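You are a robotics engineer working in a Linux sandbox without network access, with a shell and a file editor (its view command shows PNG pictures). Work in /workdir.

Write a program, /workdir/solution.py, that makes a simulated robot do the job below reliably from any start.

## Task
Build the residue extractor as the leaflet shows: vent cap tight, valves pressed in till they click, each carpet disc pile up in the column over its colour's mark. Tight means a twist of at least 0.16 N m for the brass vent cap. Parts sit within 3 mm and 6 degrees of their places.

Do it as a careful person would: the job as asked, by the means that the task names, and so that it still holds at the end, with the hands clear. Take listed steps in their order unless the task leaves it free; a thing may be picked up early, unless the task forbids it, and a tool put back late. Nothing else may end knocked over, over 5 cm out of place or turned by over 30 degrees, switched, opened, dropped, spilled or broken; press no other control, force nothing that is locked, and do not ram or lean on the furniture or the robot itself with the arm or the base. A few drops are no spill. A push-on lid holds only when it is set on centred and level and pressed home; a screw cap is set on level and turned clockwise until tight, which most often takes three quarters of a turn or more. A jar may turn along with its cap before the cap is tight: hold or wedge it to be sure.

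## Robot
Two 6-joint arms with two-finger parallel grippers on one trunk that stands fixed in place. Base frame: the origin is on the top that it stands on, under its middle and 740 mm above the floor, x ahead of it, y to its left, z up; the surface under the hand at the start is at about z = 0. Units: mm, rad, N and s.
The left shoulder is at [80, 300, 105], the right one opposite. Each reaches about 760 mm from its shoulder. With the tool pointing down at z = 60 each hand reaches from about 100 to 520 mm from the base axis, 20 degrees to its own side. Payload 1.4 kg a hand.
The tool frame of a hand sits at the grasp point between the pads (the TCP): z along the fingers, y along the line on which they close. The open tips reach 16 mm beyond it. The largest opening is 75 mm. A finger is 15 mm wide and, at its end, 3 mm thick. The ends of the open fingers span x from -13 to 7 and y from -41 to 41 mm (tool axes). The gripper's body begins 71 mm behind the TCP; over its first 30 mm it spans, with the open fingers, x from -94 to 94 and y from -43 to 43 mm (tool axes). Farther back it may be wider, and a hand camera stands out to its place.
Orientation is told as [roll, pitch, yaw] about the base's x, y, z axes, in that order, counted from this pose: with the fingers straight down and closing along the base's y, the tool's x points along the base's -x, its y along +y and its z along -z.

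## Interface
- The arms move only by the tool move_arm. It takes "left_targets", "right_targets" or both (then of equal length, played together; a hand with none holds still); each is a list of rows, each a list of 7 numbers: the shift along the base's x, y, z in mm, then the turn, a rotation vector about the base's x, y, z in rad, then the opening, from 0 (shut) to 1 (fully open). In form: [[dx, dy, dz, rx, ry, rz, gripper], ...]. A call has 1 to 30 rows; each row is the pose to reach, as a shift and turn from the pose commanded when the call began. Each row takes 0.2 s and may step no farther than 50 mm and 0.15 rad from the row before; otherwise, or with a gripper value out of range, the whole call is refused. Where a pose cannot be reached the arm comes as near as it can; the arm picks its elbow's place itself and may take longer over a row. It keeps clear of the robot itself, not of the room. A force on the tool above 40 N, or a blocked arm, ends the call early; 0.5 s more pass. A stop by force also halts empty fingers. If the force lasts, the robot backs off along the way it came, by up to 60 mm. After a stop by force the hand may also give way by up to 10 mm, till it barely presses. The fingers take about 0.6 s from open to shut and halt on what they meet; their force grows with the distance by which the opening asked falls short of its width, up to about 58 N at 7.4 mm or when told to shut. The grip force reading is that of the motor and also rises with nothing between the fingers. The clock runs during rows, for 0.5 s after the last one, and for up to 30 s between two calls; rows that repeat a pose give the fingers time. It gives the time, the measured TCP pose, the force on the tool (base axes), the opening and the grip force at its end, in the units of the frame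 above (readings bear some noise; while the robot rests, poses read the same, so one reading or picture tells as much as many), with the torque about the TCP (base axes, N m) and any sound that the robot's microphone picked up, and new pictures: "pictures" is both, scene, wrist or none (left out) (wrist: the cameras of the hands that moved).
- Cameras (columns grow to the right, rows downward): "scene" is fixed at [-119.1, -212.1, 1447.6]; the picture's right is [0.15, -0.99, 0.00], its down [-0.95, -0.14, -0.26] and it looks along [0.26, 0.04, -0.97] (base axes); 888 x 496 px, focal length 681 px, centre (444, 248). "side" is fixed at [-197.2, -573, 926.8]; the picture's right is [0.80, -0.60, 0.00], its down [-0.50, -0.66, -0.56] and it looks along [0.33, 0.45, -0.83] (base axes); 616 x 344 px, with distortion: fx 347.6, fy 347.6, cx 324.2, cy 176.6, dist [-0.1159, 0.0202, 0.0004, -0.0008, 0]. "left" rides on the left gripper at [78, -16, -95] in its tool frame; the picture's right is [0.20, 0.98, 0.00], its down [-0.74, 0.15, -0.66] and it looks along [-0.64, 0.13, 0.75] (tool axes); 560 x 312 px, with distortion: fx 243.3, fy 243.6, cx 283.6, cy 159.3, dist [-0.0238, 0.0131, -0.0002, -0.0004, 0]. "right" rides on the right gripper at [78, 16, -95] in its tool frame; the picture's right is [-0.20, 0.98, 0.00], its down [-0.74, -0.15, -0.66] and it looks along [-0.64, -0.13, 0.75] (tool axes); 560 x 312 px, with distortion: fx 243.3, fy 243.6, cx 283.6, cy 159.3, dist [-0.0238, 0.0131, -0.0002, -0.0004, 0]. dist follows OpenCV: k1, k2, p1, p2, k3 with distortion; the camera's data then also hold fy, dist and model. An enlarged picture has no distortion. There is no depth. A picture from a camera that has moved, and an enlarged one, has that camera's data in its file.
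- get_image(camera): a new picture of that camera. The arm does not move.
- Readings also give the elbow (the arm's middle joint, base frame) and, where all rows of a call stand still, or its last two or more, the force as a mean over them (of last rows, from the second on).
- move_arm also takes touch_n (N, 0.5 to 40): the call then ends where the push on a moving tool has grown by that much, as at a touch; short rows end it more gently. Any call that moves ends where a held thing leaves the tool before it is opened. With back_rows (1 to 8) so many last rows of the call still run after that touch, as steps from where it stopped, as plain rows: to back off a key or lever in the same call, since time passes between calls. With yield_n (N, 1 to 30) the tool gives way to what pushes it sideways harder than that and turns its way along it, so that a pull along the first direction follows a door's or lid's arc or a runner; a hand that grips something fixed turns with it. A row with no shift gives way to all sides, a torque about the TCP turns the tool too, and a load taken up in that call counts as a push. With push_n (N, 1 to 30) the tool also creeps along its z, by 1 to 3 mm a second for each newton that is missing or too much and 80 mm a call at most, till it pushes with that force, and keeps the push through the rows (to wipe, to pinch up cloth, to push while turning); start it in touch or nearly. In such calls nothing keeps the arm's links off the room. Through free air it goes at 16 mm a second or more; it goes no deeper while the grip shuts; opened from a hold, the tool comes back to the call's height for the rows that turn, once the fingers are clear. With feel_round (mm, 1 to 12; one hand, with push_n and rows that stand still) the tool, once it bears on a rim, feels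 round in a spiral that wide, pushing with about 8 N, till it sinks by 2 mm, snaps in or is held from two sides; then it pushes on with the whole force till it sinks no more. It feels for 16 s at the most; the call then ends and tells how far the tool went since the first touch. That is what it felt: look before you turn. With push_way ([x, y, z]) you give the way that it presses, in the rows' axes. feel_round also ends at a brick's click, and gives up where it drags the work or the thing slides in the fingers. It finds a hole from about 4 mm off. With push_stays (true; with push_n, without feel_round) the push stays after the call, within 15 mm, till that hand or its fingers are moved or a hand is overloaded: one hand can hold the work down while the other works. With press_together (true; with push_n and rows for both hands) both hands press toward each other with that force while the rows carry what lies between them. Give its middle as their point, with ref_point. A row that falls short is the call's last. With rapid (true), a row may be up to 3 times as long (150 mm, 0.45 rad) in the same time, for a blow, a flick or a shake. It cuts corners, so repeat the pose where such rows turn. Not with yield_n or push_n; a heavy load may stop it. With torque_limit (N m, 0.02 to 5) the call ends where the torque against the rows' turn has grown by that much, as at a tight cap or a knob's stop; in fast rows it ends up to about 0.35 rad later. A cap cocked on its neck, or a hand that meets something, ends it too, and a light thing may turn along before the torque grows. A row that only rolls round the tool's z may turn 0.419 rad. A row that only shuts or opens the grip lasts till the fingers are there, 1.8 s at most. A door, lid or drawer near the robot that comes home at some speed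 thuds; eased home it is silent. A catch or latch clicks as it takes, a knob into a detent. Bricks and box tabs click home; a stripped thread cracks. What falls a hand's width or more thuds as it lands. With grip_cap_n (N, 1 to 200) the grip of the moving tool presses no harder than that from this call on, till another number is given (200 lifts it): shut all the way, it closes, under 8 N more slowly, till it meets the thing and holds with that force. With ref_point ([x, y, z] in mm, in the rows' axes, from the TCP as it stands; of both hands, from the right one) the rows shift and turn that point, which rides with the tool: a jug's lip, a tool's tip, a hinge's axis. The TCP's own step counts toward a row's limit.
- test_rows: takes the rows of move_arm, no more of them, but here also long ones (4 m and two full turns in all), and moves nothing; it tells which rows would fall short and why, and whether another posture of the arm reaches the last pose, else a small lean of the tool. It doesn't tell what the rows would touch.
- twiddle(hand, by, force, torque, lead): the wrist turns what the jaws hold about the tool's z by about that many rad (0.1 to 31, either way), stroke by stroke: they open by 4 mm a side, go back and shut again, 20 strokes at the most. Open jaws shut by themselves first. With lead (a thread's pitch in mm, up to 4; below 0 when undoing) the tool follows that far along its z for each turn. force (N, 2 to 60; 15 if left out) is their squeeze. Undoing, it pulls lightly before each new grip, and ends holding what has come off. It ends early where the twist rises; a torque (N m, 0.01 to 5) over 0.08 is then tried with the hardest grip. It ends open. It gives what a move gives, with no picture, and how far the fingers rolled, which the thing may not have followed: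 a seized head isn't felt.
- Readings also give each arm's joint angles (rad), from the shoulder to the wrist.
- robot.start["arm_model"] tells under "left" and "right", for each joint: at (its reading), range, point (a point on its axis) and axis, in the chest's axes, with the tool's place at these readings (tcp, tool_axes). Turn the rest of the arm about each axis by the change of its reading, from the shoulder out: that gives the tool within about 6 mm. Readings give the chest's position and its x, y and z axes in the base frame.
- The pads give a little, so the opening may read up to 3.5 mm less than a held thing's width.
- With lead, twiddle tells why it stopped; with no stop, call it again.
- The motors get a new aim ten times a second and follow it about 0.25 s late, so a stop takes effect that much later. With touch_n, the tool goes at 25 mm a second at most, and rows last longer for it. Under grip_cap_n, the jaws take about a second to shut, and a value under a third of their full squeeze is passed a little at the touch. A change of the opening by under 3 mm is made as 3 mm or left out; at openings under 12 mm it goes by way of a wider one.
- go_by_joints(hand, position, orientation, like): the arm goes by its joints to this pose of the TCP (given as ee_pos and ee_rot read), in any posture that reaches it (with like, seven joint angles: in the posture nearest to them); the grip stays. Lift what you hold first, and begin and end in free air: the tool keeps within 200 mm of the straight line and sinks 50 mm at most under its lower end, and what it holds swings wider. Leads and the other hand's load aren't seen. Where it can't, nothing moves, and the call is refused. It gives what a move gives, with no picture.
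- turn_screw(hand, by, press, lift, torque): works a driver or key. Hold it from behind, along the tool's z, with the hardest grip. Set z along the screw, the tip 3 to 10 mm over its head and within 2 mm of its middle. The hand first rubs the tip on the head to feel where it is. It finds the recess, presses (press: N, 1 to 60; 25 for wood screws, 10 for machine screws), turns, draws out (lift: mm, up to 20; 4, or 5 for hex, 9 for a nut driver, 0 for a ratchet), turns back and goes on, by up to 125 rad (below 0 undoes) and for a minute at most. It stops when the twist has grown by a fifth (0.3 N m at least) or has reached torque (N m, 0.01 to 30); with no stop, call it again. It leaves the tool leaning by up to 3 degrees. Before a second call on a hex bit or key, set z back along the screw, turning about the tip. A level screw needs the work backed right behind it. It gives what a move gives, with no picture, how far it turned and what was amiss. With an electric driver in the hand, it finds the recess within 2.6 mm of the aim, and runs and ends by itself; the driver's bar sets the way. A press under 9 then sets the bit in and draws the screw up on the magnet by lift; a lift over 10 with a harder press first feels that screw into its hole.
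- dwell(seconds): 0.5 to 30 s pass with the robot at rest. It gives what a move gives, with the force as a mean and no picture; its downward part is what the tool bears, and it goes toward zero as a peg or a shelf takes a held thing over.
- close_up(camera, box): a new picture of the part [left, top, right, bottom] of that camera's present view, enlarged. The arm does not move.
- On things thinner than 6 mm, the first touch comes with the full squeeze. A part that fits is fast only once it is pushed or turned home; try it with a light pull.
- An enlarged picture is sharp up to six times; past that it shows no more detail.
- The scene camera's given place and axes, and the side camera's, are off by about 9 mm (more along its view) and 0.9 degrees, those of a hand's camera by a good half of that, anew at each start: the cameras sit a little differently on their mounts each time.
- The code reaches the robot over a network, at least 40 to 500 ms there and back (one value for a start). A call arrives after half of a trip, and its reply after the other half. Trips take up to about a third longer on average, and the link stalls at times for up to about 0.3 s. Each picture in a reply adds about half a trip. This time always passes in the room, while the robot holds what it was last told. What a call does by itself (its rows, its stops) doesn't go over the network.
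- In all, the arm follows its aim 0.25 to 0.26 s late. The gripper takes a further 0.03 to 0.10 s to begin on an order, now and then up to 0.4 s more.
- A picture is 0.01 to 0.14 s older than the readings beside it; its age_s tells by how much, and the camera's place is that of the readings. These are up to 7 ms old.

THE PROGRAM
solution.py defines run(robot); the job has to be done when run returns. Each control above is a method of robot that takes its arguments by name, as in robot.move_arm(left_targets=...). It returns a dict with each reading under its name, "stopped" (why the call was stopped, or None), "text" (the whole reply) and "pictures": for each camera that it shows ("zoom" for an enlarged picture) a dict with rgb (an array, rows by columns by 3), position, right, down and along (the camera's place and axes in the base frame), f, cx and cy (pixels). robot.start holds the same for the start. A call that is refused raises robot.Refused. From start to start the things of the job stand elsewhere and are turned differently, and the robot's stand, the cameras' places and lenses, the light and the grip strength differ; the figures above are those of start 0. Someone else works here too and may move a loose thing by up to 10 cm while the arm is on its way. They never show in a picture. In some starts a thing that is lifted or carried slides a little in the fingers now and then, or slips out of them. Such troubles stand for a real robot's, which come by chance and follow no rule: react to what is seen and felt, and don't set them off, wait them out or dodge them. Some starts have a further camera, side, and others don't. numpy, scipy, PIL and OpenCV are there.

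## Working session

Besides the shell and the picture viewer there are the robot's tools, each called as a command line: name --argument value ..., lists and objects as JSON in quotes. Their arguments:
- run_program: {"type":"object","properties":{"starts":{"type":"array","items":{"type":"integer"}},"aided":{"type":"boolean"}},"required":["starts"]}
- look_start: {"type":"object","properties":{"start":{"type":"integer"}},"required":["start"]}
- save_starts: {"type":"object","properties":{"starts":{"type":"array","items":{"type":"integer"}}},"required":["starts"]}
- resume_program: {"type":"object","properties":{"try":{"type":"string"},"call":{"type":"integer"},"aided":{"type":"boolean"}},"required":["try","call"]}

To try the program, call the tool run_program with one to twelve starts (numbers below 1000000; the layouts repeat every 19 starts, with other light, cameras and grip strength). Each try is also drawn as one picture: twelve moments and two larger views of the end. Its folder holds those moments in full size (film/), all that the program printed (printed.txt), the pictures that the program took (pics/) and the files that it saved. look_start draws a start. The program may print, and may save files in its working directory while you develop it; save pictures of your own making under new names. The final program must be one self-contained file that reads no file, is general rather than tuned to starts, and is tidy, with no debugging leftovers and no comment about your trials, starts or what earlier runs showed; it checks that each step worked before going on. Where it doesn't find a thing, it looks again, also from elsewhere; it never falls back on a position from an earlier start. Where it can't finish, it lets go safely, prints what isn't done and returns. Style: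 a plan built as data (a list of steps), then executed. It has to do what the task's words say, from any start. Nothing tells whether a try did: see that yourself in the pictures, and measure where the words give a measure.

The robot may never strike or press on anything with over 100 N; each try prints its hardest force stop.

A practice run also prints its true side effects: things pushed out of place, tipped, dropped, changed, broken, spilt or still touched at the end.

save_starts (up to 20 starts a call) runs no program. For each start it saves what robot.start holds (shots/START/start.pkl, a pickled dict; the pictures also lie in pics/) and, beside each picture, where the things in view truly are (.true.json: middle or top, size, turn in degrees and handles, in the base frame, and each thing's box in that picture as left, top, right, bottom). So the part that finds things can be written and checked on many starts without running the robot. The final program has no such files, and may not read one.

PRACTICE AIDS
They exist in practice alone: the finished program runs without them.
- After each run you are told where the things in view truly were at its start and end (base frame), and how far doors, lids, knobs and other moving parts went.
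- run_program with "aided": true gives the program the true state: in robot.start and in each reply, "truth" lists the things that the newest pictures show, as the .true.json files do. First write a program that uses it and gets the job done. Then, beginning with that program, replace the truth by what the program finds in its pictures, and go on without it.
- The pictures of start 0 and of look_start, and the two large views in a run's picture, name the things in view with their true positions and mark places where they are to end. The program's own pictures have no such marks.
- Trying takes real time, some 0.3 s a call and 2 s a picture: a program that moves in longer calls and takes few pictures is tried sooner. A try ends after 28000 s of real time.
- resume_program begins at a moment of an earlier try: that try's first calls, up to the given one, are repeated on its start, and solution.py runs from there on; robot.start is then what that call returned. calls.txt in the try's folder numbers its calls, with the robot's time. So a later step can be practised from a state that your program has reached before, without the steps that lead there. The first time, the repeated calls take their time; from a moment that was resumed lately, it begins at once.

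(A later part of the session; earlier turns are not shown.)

```bash
cd /workdir; ls; ls src dev; wc -l src/*; cat src/p1_geometry.py src/p2_shapes.py src/p3_parts.py
```

```text
dev
pics
runs
shots
solution.py
src
start0
v
dev:
S.py
Tc.pkl
__pycache__
ba.py
boxfit.py
build.py
cp.pkl
d0.py
d1.py
e0.py
ed.py
h0.py
k0.py
m0.py
o1.txt
o2.txt
sh.py
st0.pkl
st1.pkl
sv.py
t1.py
t10.py
t11.py
t12.py
t13.py
t14.py
t15.py
t2.py
t20.py
t21.py
t22.py
t3.py
t30.py
t31.py
t32.py
t33.py
t34.py
t4.py
t40.py
t41.py
t42.py
t43.py
t44.py
t45.py
t46.py
t47.py
t5.py
t6.py
t7.py
t8.py
u.py
v0.py
x11.py

src:
p10_scout.py
p1_geometry.py
p2_shapes.py
p3_parts.py
p4_vision.py
p5_body.py
p6_search.py
p7_hand.py
p8_planner.py
p9_cell.py
  248 src/p10_scout.py
  164 src/p1_geometry.py
  200 src/p2_shapes.py
  127 src/p3_parts.py
  375 src/p4_vision.py
   84 src/p5_body.py
  129 src/p6_search.py
  178 src/p7_hand.py
  237 src/p8_planner.py
  193 src/p9_cell.py
 1935 total
"""Builds the residue extractor with two soft-jointed arms.

Every part has a wire-and-solid model. Fitting those models to the edges in
the pictures feeds one Kalman filter, which holds the poses of the parts, of
the cameras and the errors of the joint readings. The job is a list of steps;
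for each of them a grasp and a path are searched in that picture of the table,
and the hand camera steers the last millimetres and checks the outcome.
Lengths are in mm, angles in rad, poses are 4 x 4 matrices in the base frame.
"""
import itertools
import math
from dataclasses import dataclass, replace
from functools import cached_property, lru_cache
from types import SimpleNamespace

import cv2
import numpy as np
from scipy.linalg import eigh
from scipy.spatial import ConvexHull
from scipy.spatial.transform import Rotation

norm = np.linalg.norm
UP = np.array([0.0, 0.0, 1.0])


# ---------------------------------------------------------------- geometry

def frame(place=(0, 0, 0), axes=None):
    pose = np.eye(4)
    pose[:3, 3] = place
    if axes is not None:
        pose[:3, :3] = axes
    return pose


def turn(axis, angle):
    """The pose that turns about x, y or z (axis 0, 1 or 2)."""
    pose, i, j = np.eye(4), (axis + 1) % 3, (axis + 2) % 3
    pose[i, i] = pose[j, j] = math.cos(angle)
    pose[j, i] = math.sin(angle)
    pose[i, j] = -pose[j, i]
    return pose


def inverse(pose):
    return frame(-pose[:3, :3].T @ pose[:3, 3], pose[:3, :3].T)


def carry(pose, points):
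    return np.asarray(points, float) @ pose[:3, :3].T + pose[:3, 3]


def shifted(pose, offset):
    return frame(offset) @ pose


def unit(vector):
    return np.asarray(vector, float) / (norm(vector) + 1e-12)


def rotation(vector):
    return cv2.Rodrigues(np.array(vector, float))[0]


def rotation_vector(axes):
    return Rotation.from_matrix(axes).as_rotvec()


def swing(start, end):
    """The smallest rotation that takes one direction to another."""
    axis = np.cross(start, end)
    angle = math.atan2(norm(axis), np.dot(start, end))
    if norm(axis) < 1e-9:
        axis = np.cross(start, [0.6, 0.8, 0.01])
    return rotation(unit(axis) * angle)


def angle_between(a, b):
    return math.atan2(norm(np.cross(a, b)), np.dot(a, b))


def nudged(pose, twist, pivot):
    """The pose turned by twist[3:] about the pivot and shifted by twist[:3]."""
    axes = rotation(twist[3:])
    return frame(pivot + twist[:3] - axes @ pivot, axes) @ pose


def twist_between(start, end, pivot):
    """The twist about the pivot that nudges one pose into the other."""
    move = end @ inverse(start)
    return np.r_[carry(move, pivot) - pivot, rotation_vector(move[:3, :3])]


def cross_matrix(v):
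    return np.array([[0, -v[2], v[1]], [v[2], 0, -v[0]], [-v[1], v[0], 0]])


def spaced(start, end, step):
    """Evenly spaced points after start, up to and including end."""
    start, end = np.asarray(start, float), np.asarray(end, float)
    count = max(1, math.ceil(np.max(np.abs(end - start) / step)))
    return start + (end - start) * np.arange(1, count + 1)[:, None] / count


# -------------------------------------------------------------- kinematics

SIDES = {"left": 1, "right": -1}
FINGERS_DOWN = np.diag([-1.0, 1.0, -1.0])
JOINT_AXES = (2, 1, 1, 1, 0, 2)
LINKS = ((20, 0, 0), (0, 0, 264), (-60, 0, 245), (0, 0, 74), (0, 0, 0), (44, 0, 166.3))
JOINT_LOW = np.array([-2.583, -1.535, 0.035, -1.535, -1.535, -2.059])
JOINT_HIGH = np.array([2.583, 2.059, 3.054, 1.535, 1.535, 2.059])


def arm_root(side):
    return np.array([60.0, 300.0 * side, 105.0])


def joint_frames(side, joints):
    """The frame after each of the six joints, then that of the tool."""
    pose, frames = frame(arm_root(side)), []
    for axis, angle, link in zip(JOINT_AXES, joints, LINKS):
        pose = pose @ turn(axis, angle)
        frames.append(pose)
        pose = pose @ frame(link)
    return frames + [pose]


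def tool_pose(side, joints):
    return joint_frames(side, joints)[-1]


def joint_twists(side, joints, point):
    """How a point on the tool shifts and turns with each joint (6 x 6)."""
    frames = np.array(joint_frames(side, joints)[:6])
    axes = frames[range(6), :3, JOINT_AXES]
    return np.c_[np.cross(axes, point - frames[:, :3, 3]), axes].T


def solve_joints(side, poses):
    """Joint angles for one tool pose or an array of them; NaN out of reach."""
    axes = poses[..., :3, :3]
    wrist = poses[..., :3, 3] - axes @ LINKS[5] - arm_root(side)
    swivel = np.arctan2(wrist[..., 1], wrist[..., 0])
    cos, sin = np.cos(swivel)[..., None], np.sin(swivel)[..., None]
    ahead = cos * axes[..., 0, :] + sin * axes[..., 1, :]
    across = cos * axes[..., 1, :] - sin * axes[..., 0, :]
    pitch = (np.arctan2(ahead[..., 2], axes[..., 2, 2]) + 0.5) % (2 * np.pi) - 0.5
    out = np.hypot(wrist[..., 0], wrist[..., 1]) - LINKS[0][0] - LINKS[3][2] * np.sin(pitch)
    high = wrist[..., 2] - LINKS[3][2] * np.cos(pitch)
    upper, fore = LINKS[1][2], norm(LINKS[2])
    with np.errstate(invalid="ignore"):
        bend = np.arccos((out ** 2 + high ** 2 - upper ** 2 - fore ** 2) / (2 * upper * fore))
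    shoulder = np.arctan2(out, high) - np.arctan2(fore * np.sin(bend), upper + fore * np.cos(bend))
    elbow = bend - math.atan2(LINKS[2][0], LINKS[2][2])
    return np.stack([swivel, shoulder, elbow, pitch - shoulder - elbow,
                     -np.arcsin(np.clip(across[..., 2], -1, 1)),
                     np.arctan2(across[..., 0], across[..., 1])], axis=-1)


def joint_room(joints):
    """How far the joints are from their nearest stop; negative beyond it."""
    room = np.minimum(joints - JOINT_LOW, JOINT_HIGH - joints).min(axis=-1)
    return np.nan_to_num(room, nan=-1.0)
# ------------------------------------------------------------------ shapes

FACES = 18
EDGE_STEP = 0.4


def carry_balls(pose, balls):
    return np.c_[carry(pose, balls[:, :3]), balls[:, 3]]


class Solids:
    """Convex solids, each as its faces' planes and a ball around it."""

    def __init__(self, planes, balls, opaque):
        self.planes, self.balls, self.opaque = planes, balls, opaque

    @staticmethod
    def hull(corners, opaque=True):
        corners = np.asarray(corners, float)
        normals = np.unique(ConvexHull(corners).equations[:, :3].round(4) + 0.0, axis=0)
        bevels = [unit(a + b) for a, b in itertools.combinations(normals, 2) if abs(a @ b) < 0.8]
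        normals = np.vstack([normals, *bevels])[:FACES]
        planes = np.c_[normals, -(corners @ normals.T).max(0)]
        middle = (corners.min(0) + corners.max(0)) / 2
        ball = np.r_[middle, norm(corners - middle, axis=1).max()]
        return Solids(np.resize(planes, (1, FACES, 4)), ball[None], np.array([opaque]))

    @staticmethod
    def join(groups):
        empty = Solids(np.zeros((0, FACES, 4)), np.zeros((0, 4)), np.zeros(0, bool))
        fields = [(g.planes, g.balls, g.opaque) for g in [empty, *groups]]
        return Solids(*map(np.concatenate, zip(*fields)))

    def pick(self, mask):
        return Solids(self.planes[mask], self.balls[mask], self.opaque[mask])

    def moved(self, pose):
        return Solids(self.planes @ inverse(pose), carry_balls(pose, self.balls), self.opaque)

    def grown(self, by):
        return Solids(self.planes - [0, 0, 0, by], self.balls + [0, 0, 0, by], self.opaque)

    def heights(self, points):
        """The height of each point over each face: faces x solids x points."""
        planes = self.planes.transpose(1, 0, 2).reshape(-1, 4).astype(np.float32)
        heights = planes[:, :3] @ points.T.astype(np.float32) + planes[:, 3:]
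        return heights.reshape(FACES, -1, len(points))

    def clearance(self, balls, limit=40.0):
        """The least distance from a cluster of balls to the solids, up to a limit."""
        low = (balls[:, :3] - balls[:, 3:]).min(0)
        high = (balls[:, :3] + balls[:, 3:]).max(0)
        centres = self.balls[:, :3]
        near = norm(centres - np.clip(centres, low, high), axis=1) < self.balls[:, 3] + limit
        if not near.any():
            return limit
        return min(limit, float((self.pick(near).heights(balls[:, :3]).max(0) - balls[:, 3]).min()))

    def hide(self, points, eye):
        """Which of the points the opaque solids hide from the eye."""
        if not len(points):
            return np.zeros(0, bool)
        middle = points.mean(0)
        reach, sight = norm(points - middle, axis=1).max(), eye - middle
        along = np.clip((self.balls[:, :3] - middle) @ sight / (sight @ sight), 0, 1)
        apart = norm(self.balls[:, :3] - middle - along[:, None] * sight, axis=1)
        near = self.pick(self.opaque & (apart < self.balls[:, 3] + reach * (1 - along)))
        if not len(near.balls):
            return np.zeros(len(points), bool)
        start = near.heights(points)
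        fall = start - near.heights(eye[None]) + np.float32(1e-7)
        crossing = start / fall
        enter = np.where(fall > 0, crossing, 0).max(0)
        leave = np.where(fall < 0, crossing, 1).min(0)
        return (np.maximum(enter, 0) < np.minimum(leave, 1)).any(0)


NOTHING = Solids.join([])


class Shape:
    """A rigid thing: the edges and colours that show in pictures, and its solid bulk.
    Its outline is smooth only at scales coarser than its roughness."""

    def __init__(self, roughness=0.0):
        self.roughness = roughness
        self.curves, self.flanks, self.pieces, self.patches = [], [], [], []

    def line(self, *corners):
        for start, end in zip(corners, corners[1:]):
            points = spaced(start, end, EDGE_STEP)
            way = np.broadcast_to(unit(np.subtract(end, start)), points.shape)
            self.curves.append(np.c_[points - way * EDGE_STEP / 2, way])
        return self

    def rectangle(self, xs, ys, z):
        return self.line(*[(xs[i], ys[j], z) for i, j in ((0, 0), (1, 0), (1, 1), (0, 1), (0, 0))])

    def rings(self, *rings, at=(0, 0)):
        for radius, z in rings:
            angle = np.arange(0, 2 * np.pi, EDGE_STEP / radius)
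            cos, sin, zero = np.cos(angle), np.sin(angle), 0 * angle
            self.curves.append(np.c_[at[0] + radius * cos, at[1] + radius * sin, z + zero,
                                     -sin, cos, zero])
        return self

    def bulk(self, corners, opaque=True):
        self.pieces.append(Solids.hull(corners, opaque))
        return self

    def box(self, xs, ys, zs, opaque=True):
        return self.bulk(list(itertools.product(xs, ys, zs)), opaque)

    def frame_of_box(self, xs, ys, zs):
        for x, y in itertools.product(xs, ys):
            self.line((x, y, zs[0]), (x, y, zs[1]))
        return self.rectangle(xs, ys, zs[0]).rectangle(xs, ys, zs[1])

    def block(self, xs, ys, zs):
        return self.frame_of_box(xs, ys, zs).box(xs, ys, zs)

    def turned(self, *profile, at=(0, 0), opaque=True):
        """A body of revolution about z; the profile lists (radius, z) upwards."""
        angle = np.arange(16) * np.pi / 8
        for low, high in zip(profile, profile[1:]):
            if high[1] > low[1]:
                self.flanks.append((*at, *low, *high))
                self.bulk([(at[0] + r * math.cos(a), at[1] + r * math.sin(a), z)
                           for r, z in (low, high) for a in angle], opaque)
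        return self

    def round_patch(self, tints, *rings, facing=0):
        """A coloured band of rings (radius, z) that faces up (1), down (-1) or outward."""
        ways = [np.array([math.cos(a), math.sin(a), 0]) for a in np.arange(0, 2 * np.pi, 0.25)]
        spots = [np.r_[way * r + UP * z, UP * facing if facing else way] for r, z in rings for way in ways]
        self.patches.append((np.array(spots), tints))
        return self

    def flat_patch(self, tints, xs, ys, z, plane=np.eye(4)):
        points = carry(plane, [(x, y, z) for x in np.linspace(*xs, 7) for y in np.linspace(*ys, 5)])
        self.patches.append((np.c_[points, np.tile(plane[:3, 2], (len(points), 1))], tints))
        return self

    @cached_property
    def solids(self):
        return Solids.join(self.pieces)

    @cached_property
    def wires(self):
        return np.vstack(self.curves)

    @cached_property
    def balls(self):
        """Points spread over the outside, for keeping clear when it is carried."""
        points = np.vstack([self.edges(np.array(eye), 2.0)[0] for eye in ((1e4, 0, 0), (0, 1e4, 0))])
        cells = np.unique(np.floor(points / (3 + self.radius / 12)), axis=0, return_index=True)[1]
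        return np.c_[points[cells], np.full(len(cells), 0.5)]

    @cached_property
    def middle(self):
        return (self.wires[:, :3].min(0) + self.wires[:, :3].max(0)) / 2

    @cached_property
    def radius(self):
        return norm(self.wires[:, :3] - self.middle, axis=1).max()

    def edges(self, eye, step):
        """Points and directions of the wires and of the outline as seen from the eye."""
        found = [self.wires[::max(1, round(step / EDGE_STEP))]]
        for x, y, r0, z0, r1, z1 in self.flanks:
            reach = r0 + (r1 - r0) * (eye[2] - z0) / (z1 - z0)
            cos = reach / (math.hypot(eye[0] - x, eye[1] - y) + 1e-9)
            if abs(cos) > 0.98:
                continue
            count = max(2, round((z1 - z0) / max(step, EDGE_STEP)))
            along = (np.arange(count)[:, None] + 0.5) / count
            for sign in (-1, 1):
                angle = math.atan2(eye[1] - y, eye[0] - x) + sign * math.acos(cos)
                out = np.array([math.cos(angle), math.sin(angle), 0])
                way = out * (r1 - r0) + UP * (z1 - z0)
                points = (x, y, z0) + out * r0 + along * way
                found.append(np.c_[points, np.broadcast_to(unit(way), points.shape)])
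        found = np.vstack(found)
        return found[:, :3], found[:, 3:]


class Group:
    """Several things taken as one rigid shape, in the frame of the first."""

    radius, roughness = 200.0, 0.0

    def __init__(self, things):
        self.members = [(thing.shape, inverse(things[0].pose) @ thing.pose) for thing in things]
        self.solids = Solids.join([shape.solids.moved(pose) for shape, pose in self.members])
        self.middle = np.mean([carry(pose, shape.middle) for shape, pose in self.members], axis=0)

    def edges(self, eye, step):
        found = [(pose, *shape.edges(carry(inverse(pose), eye), step)) for shape, pose in self.members]
        return (np.vstack([carry(pose, points) for pose, points, _ in found]),
                np.vstack([ways @ pose[:3, :3].T for pose, _, ways in found]))
# ------------------------------------------------------------------- parts
# A part's frame lies in the middle of its underside, z up as it is installed.

STATIONS = (-60, -20, 20, 60)
DECK = 14.5
TANK_RIM = 86.7
STUB = (140.0, 0.0, 91.4)
RACK_FLOOR, RACK_RIM = 3.2, 24.8
LID_LIP, PORT_TOP = 8.0, 41.0
VALVE_SPIGOT, VALVE_TOP = 11.0, 34.0
CUP_FLOOR, CUP_RIM = 56.0, 66.5

TINTS = {"blue": (0.58, 0.66, 1), "yellow": (1, 0.81, 0.38), "red": (1, 0.48, 0.46), "green": (0.75, 1, 0.71),
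         "teal": (0.4, 0.98, 1), "tan": (1, 0.86, 0.65), "orange": (1, 0.46, 0.2), "grey": (1, 1, 1)}
PILES = ("blue", "yellow", "red", "green")
NEUTRAL = ("white", "grey", "dark")


def base_shape():
    shape = Shape().block((-104.6, 165), (-67.3, 43.3), (0, DECK))
    shape.block((96.2, 158), (-19.4, 19.4), (DECK, 49.2)).box((105, 150), (-38, -19), (DECK, 56))
    shape.frame_of_box((-96, 96), (-37, 37), (DECK, TANK_RIM))
    shape.rectangle((-90, 90), (-31, 31), TANK_RIM)
    for sign in (-1, 1):
        shape.box((-96, 96), (31 * sign, 37 * sign), (DECK, TANK_RIM), opaque=False)
        shape.box((90 * sign, 96 * sign), (-37, 37), (DECK, TANK_RIM), opaque=False)
    for x in STATIONS:
        shape.rectangle((x - 13.1, x + 13.1), (-62.1, -43.9), DECK)
        shape.flat_patch(tuple(TINTS) + NEUTRAL, (x - 9, x + 9), (-59, -48), DECK)
    shape.flat_patch(("dark", "grey"), (85, 160), (-64, -46), DECK)
    return shape.turned((6.6, 49.2), (6.6, 80), (3.8, 80), (3.8, STUB[2]), at=STUB[:2])


def rack_shape():
    shape = Shape().block((-88.9, 88.9), (-29.8, 29.8), (0, RACK_FLOOR))
    shape.block((-2.8, 2.8), (-13.4, 13.4), (RACK_FLOOR, 61.7))
    for x in STATIONS:
        shape.turned((14.7, RACK_FLOOR), (14.7, RACK_RIM), at=(x, 0))
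        shape.rings((14.7, RACK_FLOOR), (14.7, RACK_RIM), (11.4, RACK_RIM), at=(x, 0))
    return shape.flat_patch(("orange", "red"), (-82, 82), (-24, 24), RACK_FLOOR)


def lid_shape():
    shape = Shape().block((-95.9, 95.9), (-36.9, 36.9), (LID_LIP, 13.5))
    shape.block((-83.4, 83.4), (-13.8, 13.8), (13.5, 27.7)).box((-89, 89), (-30, 30), (0, LID_LIP))
    for x in STATIONS:
        shape.turned((7.7, 27.7), (7.7, PORT_TOP), at=(x, 0))
        shape.rings((7.7, 27.7), (7.7, PORT_TOP - 0.3), (5.3, PORT_TOP), at=(x, 0))
    return shape.flat_patch(("white",), (-90, 90), (-31, 31), 13.5)


def valve_shape():
    shape = Shape().turned((3.9, 1.5), (3.9, VALVE_SPIGOT), (9.4, VALVE_SPIGOT), (9.5, VALVE_TOP))
    shape.round_patch(("teal",), (9.5, 15), (9.5, 22), (9.5, 29))
    shape.round_patch(("teal",), (7, VALVE_TOP), facing=1).round_patch(("teal",), (7, VALVE_SPIGOT), facing=-1)
    return shape.rings((2.6, 0), (9.4, VALVE_SPIGOT), (9.6, 19), (9.5, VALVE_TOP), (4.5, VALVE_TOP))


def column_shape():
    shape = Shape().turned((3.4, 1), (3.4, 13), (9.5, 19), (9.5, 47.4), (14.4, 54.6), (14.4, CUP_RIM))
    shape.round_patch(("tan",), (9.5, 26), (9.5, 33)).round_patch(NEUTRAL, (14.4, 59), (14.4, 63))
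    shape.round_patch(("white", "grey"), (12.8, CUP_RIM), facing=1)
    return shape.rings((2.5, 0), (9.5, 21.3), (9.5, 37.2), (14.4, 57), (14.4, CUP_RIM - 0.4),
                       (11.1, CUP_RIM))


def vial_shape():
    shape = Shape().turned((11, 0), (11, 36.4), opaque=False).turned((11, 36.4), (11, 47.5))
    shape.turned((11, 47.5), (11, 56), opaque=False)
    shape.round_patch(NEUTRAL, (11, 12), (11, 24), (11, 42)).round_patch(NEUTRAL, (4, 56), (8, 56), facing=1)
    return shape.rings((11, 0), (11, 36.4), (11, 47.5), (11, 56))


def disc_shape():
    shape = Shape(0.65).turned((10.45, 0), (10.45, 2.5), (9.6, 2.5), (9.6, 12.5))
    shape.round_patch(PILES, (3, 12.5), (6.5, 12.5), facing=1)
    shape.round_patch(PILES + ("tan", "dark"), (9.6, 6), (9.6, 9.5))
    shape.round_patch(("tan",), (3, 0), (7, 0), facing=-1)
    return shape.rings((10.45, 0), (10.45, 2.5), (9.4, 12.6))


def cap_shape():
    shape = Shape().turned((13.7, 0), (13.6, 16.6))
    brass = ("yellow", "tan", "orange")
    shape.round_patch(brass, (6, 16.6), (11, 16.6), facing=1).round_patch(brass, (13.7, 4), (13.7, 10))
    shape.round_patch(brass, (9, 0), (12, 0), facing=-1)
    return shape.rings((13.7, 0), (13.7, 12.9), (13.5, 16.6))


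def plate_shape():
    shape = Shape().block((-102.2, 102.2), (-49.8, 49.8), (0, 7.5))
    for at in itertools.product((-81, -27, 27, 81), (-28.2, 28.2)):
        shape.turned((8.8, 7.5), (8.8, 19.2), at=at).rings((8.8, 19), (4.4, 19.2), at=at)
    return shape.flat_patch(("dark",), (-95, 95), (-12, 12), 7.5)


def strip_shape():
    shape = Shape().block((-107.5, 107.5), (-23.5, 23.5), (0, 7.5))
    for x in (-84.7, -28.2, 28.2, 84.7):
        shape.turned((8.5, 7.5), (8.5, 14), at=(x, 0)).rings((8.5, 14), at=(x, 0))
    return shape.flat_patch(("dark", "grey"), (-100, 100), (-17, 17), 7.5)


def leaflet_shape():
    """A board that leans back from its lower edge, with all that may be behind it."""
    board, shape = turn(1, -np.pi / 3), Shape()
    for corners in ([(300, 214), (0, 214), (0, -214), (300, -214)], [(96, 203), (96, -203)], [(7, 0), (272, 0)],
                    [(184, 203), (184, -203)], [(11, -17), (11, -184), (80, -184), (80, -17), (11, -17)]):
        shape.line(*carry(board, [(v, u, 0) for v, u in corners]))
    shape.flat_patch(("white", "grey", "tan"), (15, 85), (150, 195), 0, board)
    shape.flat_patch(("dark",), (14, 34), (-178, -150), 0, board)
    return shape.bulk([(x, y, z) for x, z in ((1, 0), (153, 264), (165, 264), (165, 0)) for y in (-215, 215)])


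def foot_shape():
    shape = Shape().box((-35, 35), (-100, 100), (0, 2)).line((35, -92, 1), (35, 92, 1))
    for sign in (-1, 1):
        shape.line((-28, 100 * sign, 1), (27, 100 * sign, 1))
    for at in itertools.product((-20, 20), (-90, -50, 50, 90)):
        shape.rings((2.8, 2), at=at)
    return shape


SHAPES = {"base": base_shape(), "rack": rack_shape(), "lid": lid_shape(), "valve": valve_shape(),
          "column": column_shape(), "vial": vial_shape(), "disc": disc_shape(), "cap": cap_shape(),
          "plate": plate_shape(), "strip": strip_shape(), "leaflet": leaflet_shape(),
          "foot": foot_shape()}
```

```bash
cd /workdir; cat src/p4_vision.py
```

```text
# ------------------------------------------------------- fitting to pictures

def camera_pose(picture):
    left, _, right = np.linalg.svd(np.c_[picture["right"], picture["down"], picture["along"]])
    return frame(picture["position"], left @ right)


class View:
    """An undistorted picture, and the node of the camera that took it."""

    def __init__(self, picture, camera):
        self.camera, self.focal = camera, float(picture["f"])
        self.centre = np.array([picture["cx"], picture["cy"]]) - 0.5
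        image = np.ascontiguousarray(picture["rgb"][:, :, :3])
        self.size = np.array(image.shape[1::-1])
        if "dist" in picture:
            ideal = np.array([[self.focal, 0, self.centre[0]], [0, self.focal, self.centre[1]], [0, 0, 1]])
            real = ideal.copy()
            real[1, 1] = picture["fy"]
            maps = cv2.initUndistortRectifyMap(real, np.array(picture["dist"]), None, ideal,
                                               image.shape[1::-1], cv2.CV_32FC1)
            image = cv2.remap(image, *maps, cv2.INTER_CUBIC, borderMode=cv2.BORDER_REPLICATE)
        self.image = image
        self.smooth = cv2.GaussianBlur(image.astype(np.float32), (0, 0), 0.8)
        self.levels = {}

    @property
    def eye(self):
        return self.camera.pose[:3, 3]

    def project(self, points):
        """Pixels and depths of points."""
        local = carry(inverse(self.camera.pose), points)
        return local[..., :2] / np.maximum(local[..., 2:], 5) * self.focal + self.centre, local[..., 2]

    def rays(self, pixels):
        flat = (np.asarray(pixels, float) - self.centre) / self.focal
        return np.concatenate([flat, np.ones_like(flat[..., :1])], -1) @ self.camera.pose[:3, :3].T

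    def inside(self, pixels, border=3):
        return ((pixels > border) & (pixels < self.size - 1 - border)).all(-1)

    def scale(self, point):
        """Pixels per mm at a point."""
        return self.focal / max(60.0, float(self.project(point)[1]))

    def level(self, shrink):
        """The picture shrunk by a whole factor: colours, edge directions, noise."""
        if shrink not in self.levels:
            small = self.smooth
            if shrink > 1:
                width, height = self.size // shrink
                small = cv2.resize(small[:height * shrink, :width * shrink], (width, height),
                                   interpolation=cv2.INTER_AREA)
                small = cv2.GaussianBlur(small, (0, 0), 0.6)
            gx, gy = (cv2.Sobel(small, -1, *order, scale=1 / 8) for order in ((1, 0), (0, 1)))
            xx, yy, xy = (cv2.transform(g, np.full((1, 3), 1 / 3)) for g in (gx * gx, gy * gy, gx * gy))
            noise = 0.6 + 1.6 * math.sqrt(np.percentile((xx + yy)[::4, ::4], 40))
            ways = np.dstack([xx - yy, 2 * xy]) / (xx + yy + noise ** 2)[..., None]
            self.levels[shrink] = small, cv2.GaussianBlur(ways, (0, 0), 0.8), noise
        return self.levels[shrink]

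    def edge_peaks(self, pixels, normals, reach, shrink):
        """Offsets and weights of the edges met along each normal."""
        image, ways, noise = self.level(shrink)
        half = math.ceil(reach / shrink) + 2
        steps = np.arange(-half, half + 1)
        places = ((pixels + 0.5) / shrink - 0.5)[:, None] + normals[:, None] * steps[:, None]
        along = normals[:, None, ::-1] * [-1.3, 1.3]
        profile = sum(sample(image, places + side * along) for side in (-1, 0, 1)) / 3
        slope = np.sqrt(((profile[:, 2:] - profile[:, :-2]) ** 2).mean(2)) / 2
        before, peak, after = slope[:, :-2], slope[:, 1:-1], slope[:, 2:]
        way = sample(ways, places[:, 2:-2])
        agreement = (way * doubled(normals)[:, None]).sum(2) / (norm(way, axis=2) + 1e-6)
        weights = ((peak >= before) & (peak > after)) * peak ** 2 / (peak ** 2 + noise ** 2)
        weights *= np.clip(2 * agreement - 1, 0, 1) * (0.8 + 0.12 * np.log1p(peak))
        fraction = np.clip(0.5 * (before - after) / (before - 2 * peak + after - 1e-6), -0.5, 0.5)
        return (steps[2:-2] + fraction) * shrink, weights


def sample(image, pixels):
    return cv2.remap(image, pixels.astype(np.float32), None, cv2.INTER_LINEAR,
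                     borderMode=cv2.BORDER_REPLICATE)


def doubled(normals):
    """Directions with their angle doubled, so that opposite ones are equal."""
    x, y = normals[..., 0], normals[..., 1]
    return np.stack([x * x - y * y, 2 * x * y], -1).astype(np.float32)


def shift_scores(ways, pixels, normals, reach):
    """How well the edges agree with the picture at each shift up to the reach."""
    side, corners = 2 * reach + 1, np.round(pixels).astype(int) - reach
    scores = np.zeros((side, side), np.float32)
    if len(pixels):
        low = corners.min(0)
        size = (corners.max(0) - low + side).tolist()
        window = cv2.warpAffine(ways, np.c_[np.eye(2), -low], size, flags=cv2.INTER_NEAREST)
        first, second = cv2.split(window)
        for (x, y), (a, b) in zip((corners - low).tolist(), (doubled(normals) / len(pixels)).tolist()):
            scores += a * first[y:y + side, x:x + side] + b * second[y:y + side, x:x + side]
    return scores


def peaks(scores, count, apart):
    """The highest local maxima of a map as (value, column, row)."""
    top = cv2.dilate(scores, np.ones((2 * apart + 1,) * 2, np.uint8))
    rows, columns = np.nonzero((scores >= top) & (scores > 0))
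    order = np.argsort(-scores[rows, columns])[:count]
    return [(float(scores[rows[i], columns[i]]), columns[i], rows[i]) for i in order]


class Trace:
    """The edges of a shape that a view can see, as points with image normals."""

    def __init__(self, view, shape, pose, blockers, spacing=4.0, most=360, cropped=True):
        self.view, self.pivot = view, carry(pose, shape.middle)
        step = spacing / view.scale(self.pivot)
        points, ways = shape.edges(carry(inverse(pose), view.eye), step)
        points, ways = carry(pose, points), ways @ pose[:3, :3].T
        pixels, depths = view.project(points)
        run = view.project(points + 0.1 * ways)[0] - pixels
        length = norm(run, axis=1)
        framed = view.inside(pixels) if cropped else True
        seen = np.flatnonzero(framed & (depths > 20) & (length * depths > 0.03 * view.focal))
        seen = seen[::1 + len(seen) // (2 * most)]
        seen = seen[~shape.solids.moved(pose).grown(-0.3).hide(points[seen], view.eye)]
        bare = len(seen)
        seen = seen[~blockers.hide(points[seen], view.eye)]
        self.open_share = len(seen) / max(bare, 1)
        self.points, self.pixels = points[seen], pixels[seen]
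        self.normals = run[seen, ::-1] * [1, -1] / length[seen, None]

    def __len__(self):
        return len(self.points)

    def motion(self):
        """Pixel motion of each point with a twist about the pivot (n x 2 x 6)."""
        camera = self.view.camera.pose
        local = carry(inverse(camera), self.points)
        slant = local[:, :2, None] / local[:, 2:, None]
        shift = (camera[:3, :2].T - slant * camera[:3, 2]) * self.view.focal / local[:, 2:, None]
        return np.concatenate([shift, np.cross((self.points - self.pivot)[:, None], shift)], 2)


@dataclass
class Fit:
    """A fitted pose, the information behind it, the mm to a pixel (grain), and the share of
    its edges that were found: of all (support), and in the least found direction (weakest)."""
    pose: np.ndarray
    support: float = 0.0
    count: int = 0
    twist: np.ndarray = None
    information: np.ndarray = None
    pull: np.ndarray = None
    surprise: float = 0.0
    weakest: float = 0.0
    grain: float = 1.0

    @property
    def merit(self):
        return (2 * self.support + self.weakest) / 3 - 0.004 * self.surprise


def rough_twists(trace, prior, count, coarse):
    """Likely starts for a fit, and their blur: a search within the prior."""
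    motion = trace.motion()
    centroid = motion.mean(0)
    spread = centroid @ prior @ centroid.T + np.eye(2) * 1e-3
    extent = float(norm(trace.pixels.std(0)))
    reach = 3.2 * math.sqrt(np.linalg.eigvalsh(spread)[1])
    shrink = max(coarse, min(4, round(min(extent / 22, reach / 6))))
    gain = prior @ centroid.T @ np.linalg.inv(spread)
    values, vectors = np.linalg.eigh(prior - gain @ centroid @ prior)
    rest = vectors * np.sqrt(np.maximum(values, 0))
    _, sizes, modes = np.linalg.svd(np.einsum("ni,nij->nj", trace.normals, motion) @ rest, False)
    grids = []
    for size, most in zip(sizes / math.sqrt(len(trace)), (4, 1)):
        steps = min(most, int(2.2 * size / (1.8 * shrink) + 0.4))
        grids.append(np.arange(-steps, steps + 1) * 2.2 / (steps + 0.5))
    reach = int(np.clip(reach / shrink + 1, 2, 70))
    shifts = np.moveaxis(np.mgrid[-reach:reach + 1, -reach:reach + 1][::-1], 0, -1) * shrink
    cost = np.einsum("...i,ij,...j", shifts, np.linalg.inv(spread + np.eye(2) * shrink ** 2), shifts)
    some, found = slice(None, None, 1 + len(trace) // 110), []
    for mix in itertools.product(*grids):
        twist = rest @ (modes[:2].T @ mix)
        pixels = (trace.pixels[some] + motion[some] @ twist + 0.5) / shrink - 0.5
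        scores = shift_scores(trace.view.level(shrink)[1], pixels, trace.normals[some], reach)
        scores *= np.exp(-0.012 * (cost + np.dot(mix, mix))).astype(np.float32)
        found += [(value, shifts[y, x], twist + gain @ shifts[y, x]) for value, x, y in peaks(scores, count, 2)]
    chosen = []
    for value, shift, twist in sorted(found, key=lambda item: -item[0]):
        if all(norm(shift - other) > 2.5 * shrink and value > 0.7 * best for best, other, _ in chosen):
            chosen.append((value, shift, twist))
    return [twist for _, _, twist in chosen[:count]] or [np.zeros(6)], 2.4 * shrink


def refine(view, shape, start, prior, blockers, twist, blur, coarse):
    """Draws the model's edges onto those of the picture, coarse to fine."""
    pivot, stiffness = carry(start, shape.middle), np.linalg.inv(prior)
    finest = max(0.9 * coarse, 0.22 * view.scale(pivot))
    blur = max(blur, 1.5 * finest)
    for width in [*np.geomspace(blur, finest, 1 + math.ceil(math.log(blur / finest) / 0.45)), finest]:
        trace = Trace(view, shape, nudged(start, twist, pivot), blockers)
        if len(trace) < 12:
            return Fit(start)
        slopes = np.einsum("ni,nij->nj", trace.normals, trace.motion())
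        offsets, weights = view.edge_peaks(trace.pixels, trace.normals, 2.5 * width, max(coarse, int(width / 2.2)))
        change = np.zeros(6)
        for _ in range(3):
            at = slopes @ change
            match = weights * np.exp(-0.5 * ((offsets - at[:, None]) / width) ** 2)
            target = (match ** 3 * offsets).sum(1) / ((match ** 3).sum(1) + 1e-12)
            trust = np.minimum(match.max(1), 1)
            weighted = slopes.T * trust / (1.5 * width) ** 2
            information, pull = weighted @ slopes, weighted @ (target - at)
            step = np.linalg.solve(information + stiffness, pull - stiffness @ (twist + change))
            change, pull = change + step, pull - information @ step
        twist = twist + change
    shares = eigh(trace.normals.T * trust @ trace.normals, trace.normals.T @ trace.normals + np.eye(2))[0]
    return Fit(nudged(start, twist, pivot), float(trust.mean()), len(trace), twist, information,
               pull, float(twist @ stiffness @ twist), float(shares[0]), 1 / view.scale(pivot))


def fit_shape(view, shape, start, prior, blockers, tries=3):
    """The best fit of a shape near a starting pose with the given covariance."""
    trace = Trace(view, shape, start, blockers)
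    if len(trace) < 12:
        return Fit(start)
    prior = prior + np.diag([1e-3] * 3 + [1e-7] * 3)
    coarse = max(1, round(shape.roughness * view.scale(trace.pivot)))
    twists, blur = rough_twists(trace, prior, tries, coarse)
    return max((refine(view, shape, start, prior, blockers, twist, blur, coarse) for twist in twists),
               key=lambda fit: fit.merit)


# ------------------------------------------------------------ Kalman filter

class Filter:
    """The joint covariance of the errors of all nodes."""

    def __init__(self):
        self.covariance, self.nodes = np.zeros((0, 0)), []

    def enrol(self, node, count):
        size = len(self.covariance)
        self.covariance = np.pad(self.covariance, (0, count))
        self.nodes.append(node)
        return slice(size, size + count)

    def fade(self, slot, sigmas, keep=0.0):
        """Keeps a share of what is known of some errors and renews the rest."""
        keep = np.broadcast_to(keep, len(sigmas))
        self.covariance[slot] *= keep[:, None]
        self.covariance[:, slot] *= keep
        self.covariance[slot, slot] += np.diag(np.square(sigmas) * (1 - keep ** 2))

    def loosen(self, slot, sigmas):
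        self.covariance[slot, slot] += np.diag(np.square(sigmas))

    def relation(self, node, camera, pivot):
        """How a node moves against a camera with the errors, and that covariance."""
        slopes = node.twists(pivot) - camera.twists(pivot)
        return slopes, slopes @ self.covariance @ slopes.T

    def absorb(self, node, camera, shape, fit, slack=1.0):
        """Takes in a fit that began at the node's present pose; with slack it counts for less."""
        start, eye = node.pose, camera.pose
        pivot = carry(start, shape.middle)
        slopes, prior = self.relation(node, camera, pivot)
        sight = pivot - eye[:3, 3]
        floor = np.diag([1.0] * 3 + [(1.7 / shape.radius) ** 2] * 3)
        floor[:3, :3] += np.outer(sight, sight) * (0.5 / shape.radius) ** 2
        floor *= (0.11 ** 2 + (0.6 * fit.grain) ** 2) * slack ** 2
        soften = np.linalg.inv(np.eye(6) + fit.information @ floor)
        information = soften @ fit.information
        gain = self.covariance @ slopes.T @ np.linalg.inv(np.eye(6) + information @ prior)
        errors = gain @ soften @ (fit.information @ fit.twist + fit.pull)
        self.correct(errors)
        reached = twist_between(start, eye @ inverse(camera.pose) @ node.pose, pivot)
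        self.correct(gain @ information @ (slopes @ errors - reached))
        self.covariance -= gain @ information @ slopes @ self.covariance
        self.covariance = (self.covariance + self.covariance.T) / 2

    def correct(self, errors):
        for node in self.nodes:
            node.correct(errors[node.slot])


class Node:
    """An uncertain pose, given relative to a parent node or to the base frame."""

    def __init__(self, estimator, pose, sigmas, parent=None, middle=(0, 0, 0)):
        self.estimator, self.middle = estimator, middle
        self.slot = estimator.enrol(self, 6)
        self.put(pose, sigmas, parent)

    def put(self, pose, sigmas, parent=None):
        """Starts afresh from a pose; the sigmas are along the parent's axes."""
        self.parent, self.sigmas = parent, sigmas
        self.local = inverse(parent.pose) @ pose if parent else pose
        self.estimator.fade(self.slot, sigmas)

    @property
    def pose(self):
        return self.parent.pose @ self.local if self.parent else self.local

    @property
    def centre(self):
        return carry(self.pose, self.middle)

    def twists(self, point):
        if self.parent:
            slopes, axes = self.parent.twists(point), self.parent.pose[:3, :3]
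        else:
            slopes, axes = np.zeros((6, len(self.estimator.covariance))), np.eye(3)
        slopes[:, self.slot] = np.block([[axes, cross_matrix(self.centre - point) @ axes],
                                         [np.zeros((3, 3)), axes]])
        return slopes

    def correct(self, twist):
        self.local = nudged(self.local, twist, carry(self.local, self.middle))


class Wrist:
    """The tool of an arm: its joint readings plus a model of their errors.

    The error of a joint is a sum of five terms: an offset, two that vary with
    the angle, the backlash, and a remainder that is forgotten as the arm moves.
    """

    USUAL = np.array([0.0, 0.4, 1.5, 1.0, 0.0, 0.0])
    SIGMAS = np.radians(np.outer([1.4, 1.3, 0.7, 0.05, 0.16], np.ones(6))).ravel()
    BACKLASH = math.radians(0.12)

    def __init__(self, estimator, side, joints):
        self.estimator, self.side, self.joints = estimator, side, joints
        self.play, self.weights = np.zeros(6), np.outer([0, 0, 0, -self.BACKLASH, 0], np.ones(6))
        self.slot = estimator.enrol(self, 30)
        estimator.fade(self.slot, self.SIGMAS)
        self.correct(np.zeros(30))

    def terms(self, joints):
        away = joints - self.USUAL
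        return np.array([np.ones(6), np.sin(away), 1 - np.cos(away), self.play, np.ones(6)])

    def error_at(self, joints):
        return (self.weights * self.terms(joints)).sum(0)

    def reading_for(self, angles):
        return angles - self.error_at(angles - self.error_at(angles))

    def read(self, joints):
        moved = joints - self.joints
        moved[np.abs(moved) < 0.0004] = 0
        keep = np.ones((5, 6))
        keep[4] = np.exp(-np.sqrt(np.abs(moved) / 0.15 + np.abs(moved).sum() / 3))
        self.estimator.fade(self.slot, self.SIGMAS, keep.ravel())
        self.joints, self.play = joints, np.clip(self.play + moved / self.BACKLASH / 2, -1, 1)
        self.correct((self.weights * (keep - 1)).ravel())

    def loosen(self):
        self.estimator.loosen(self.slot, self.SIGMAS * np.repeat([0, 0, 0, 0, 1.5], 6))

    def twists(self, point):
        slopes = np.zeros((6, len(self.estimator.covariance)))
        twists = joint_twists(self.side, self.angles, point)
        slopes[:, self.slot] = np.tile(twists, 5) * self.terms(self.joints).ravel()
        return slopes

    def correct(self, errors):
        self.weights = self.weights + errors.reshape(5, 6)
        self.angles = self.joints + self.error_at(self.joints)
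        self.pose = tool_pose(self.side, self.angles)
```

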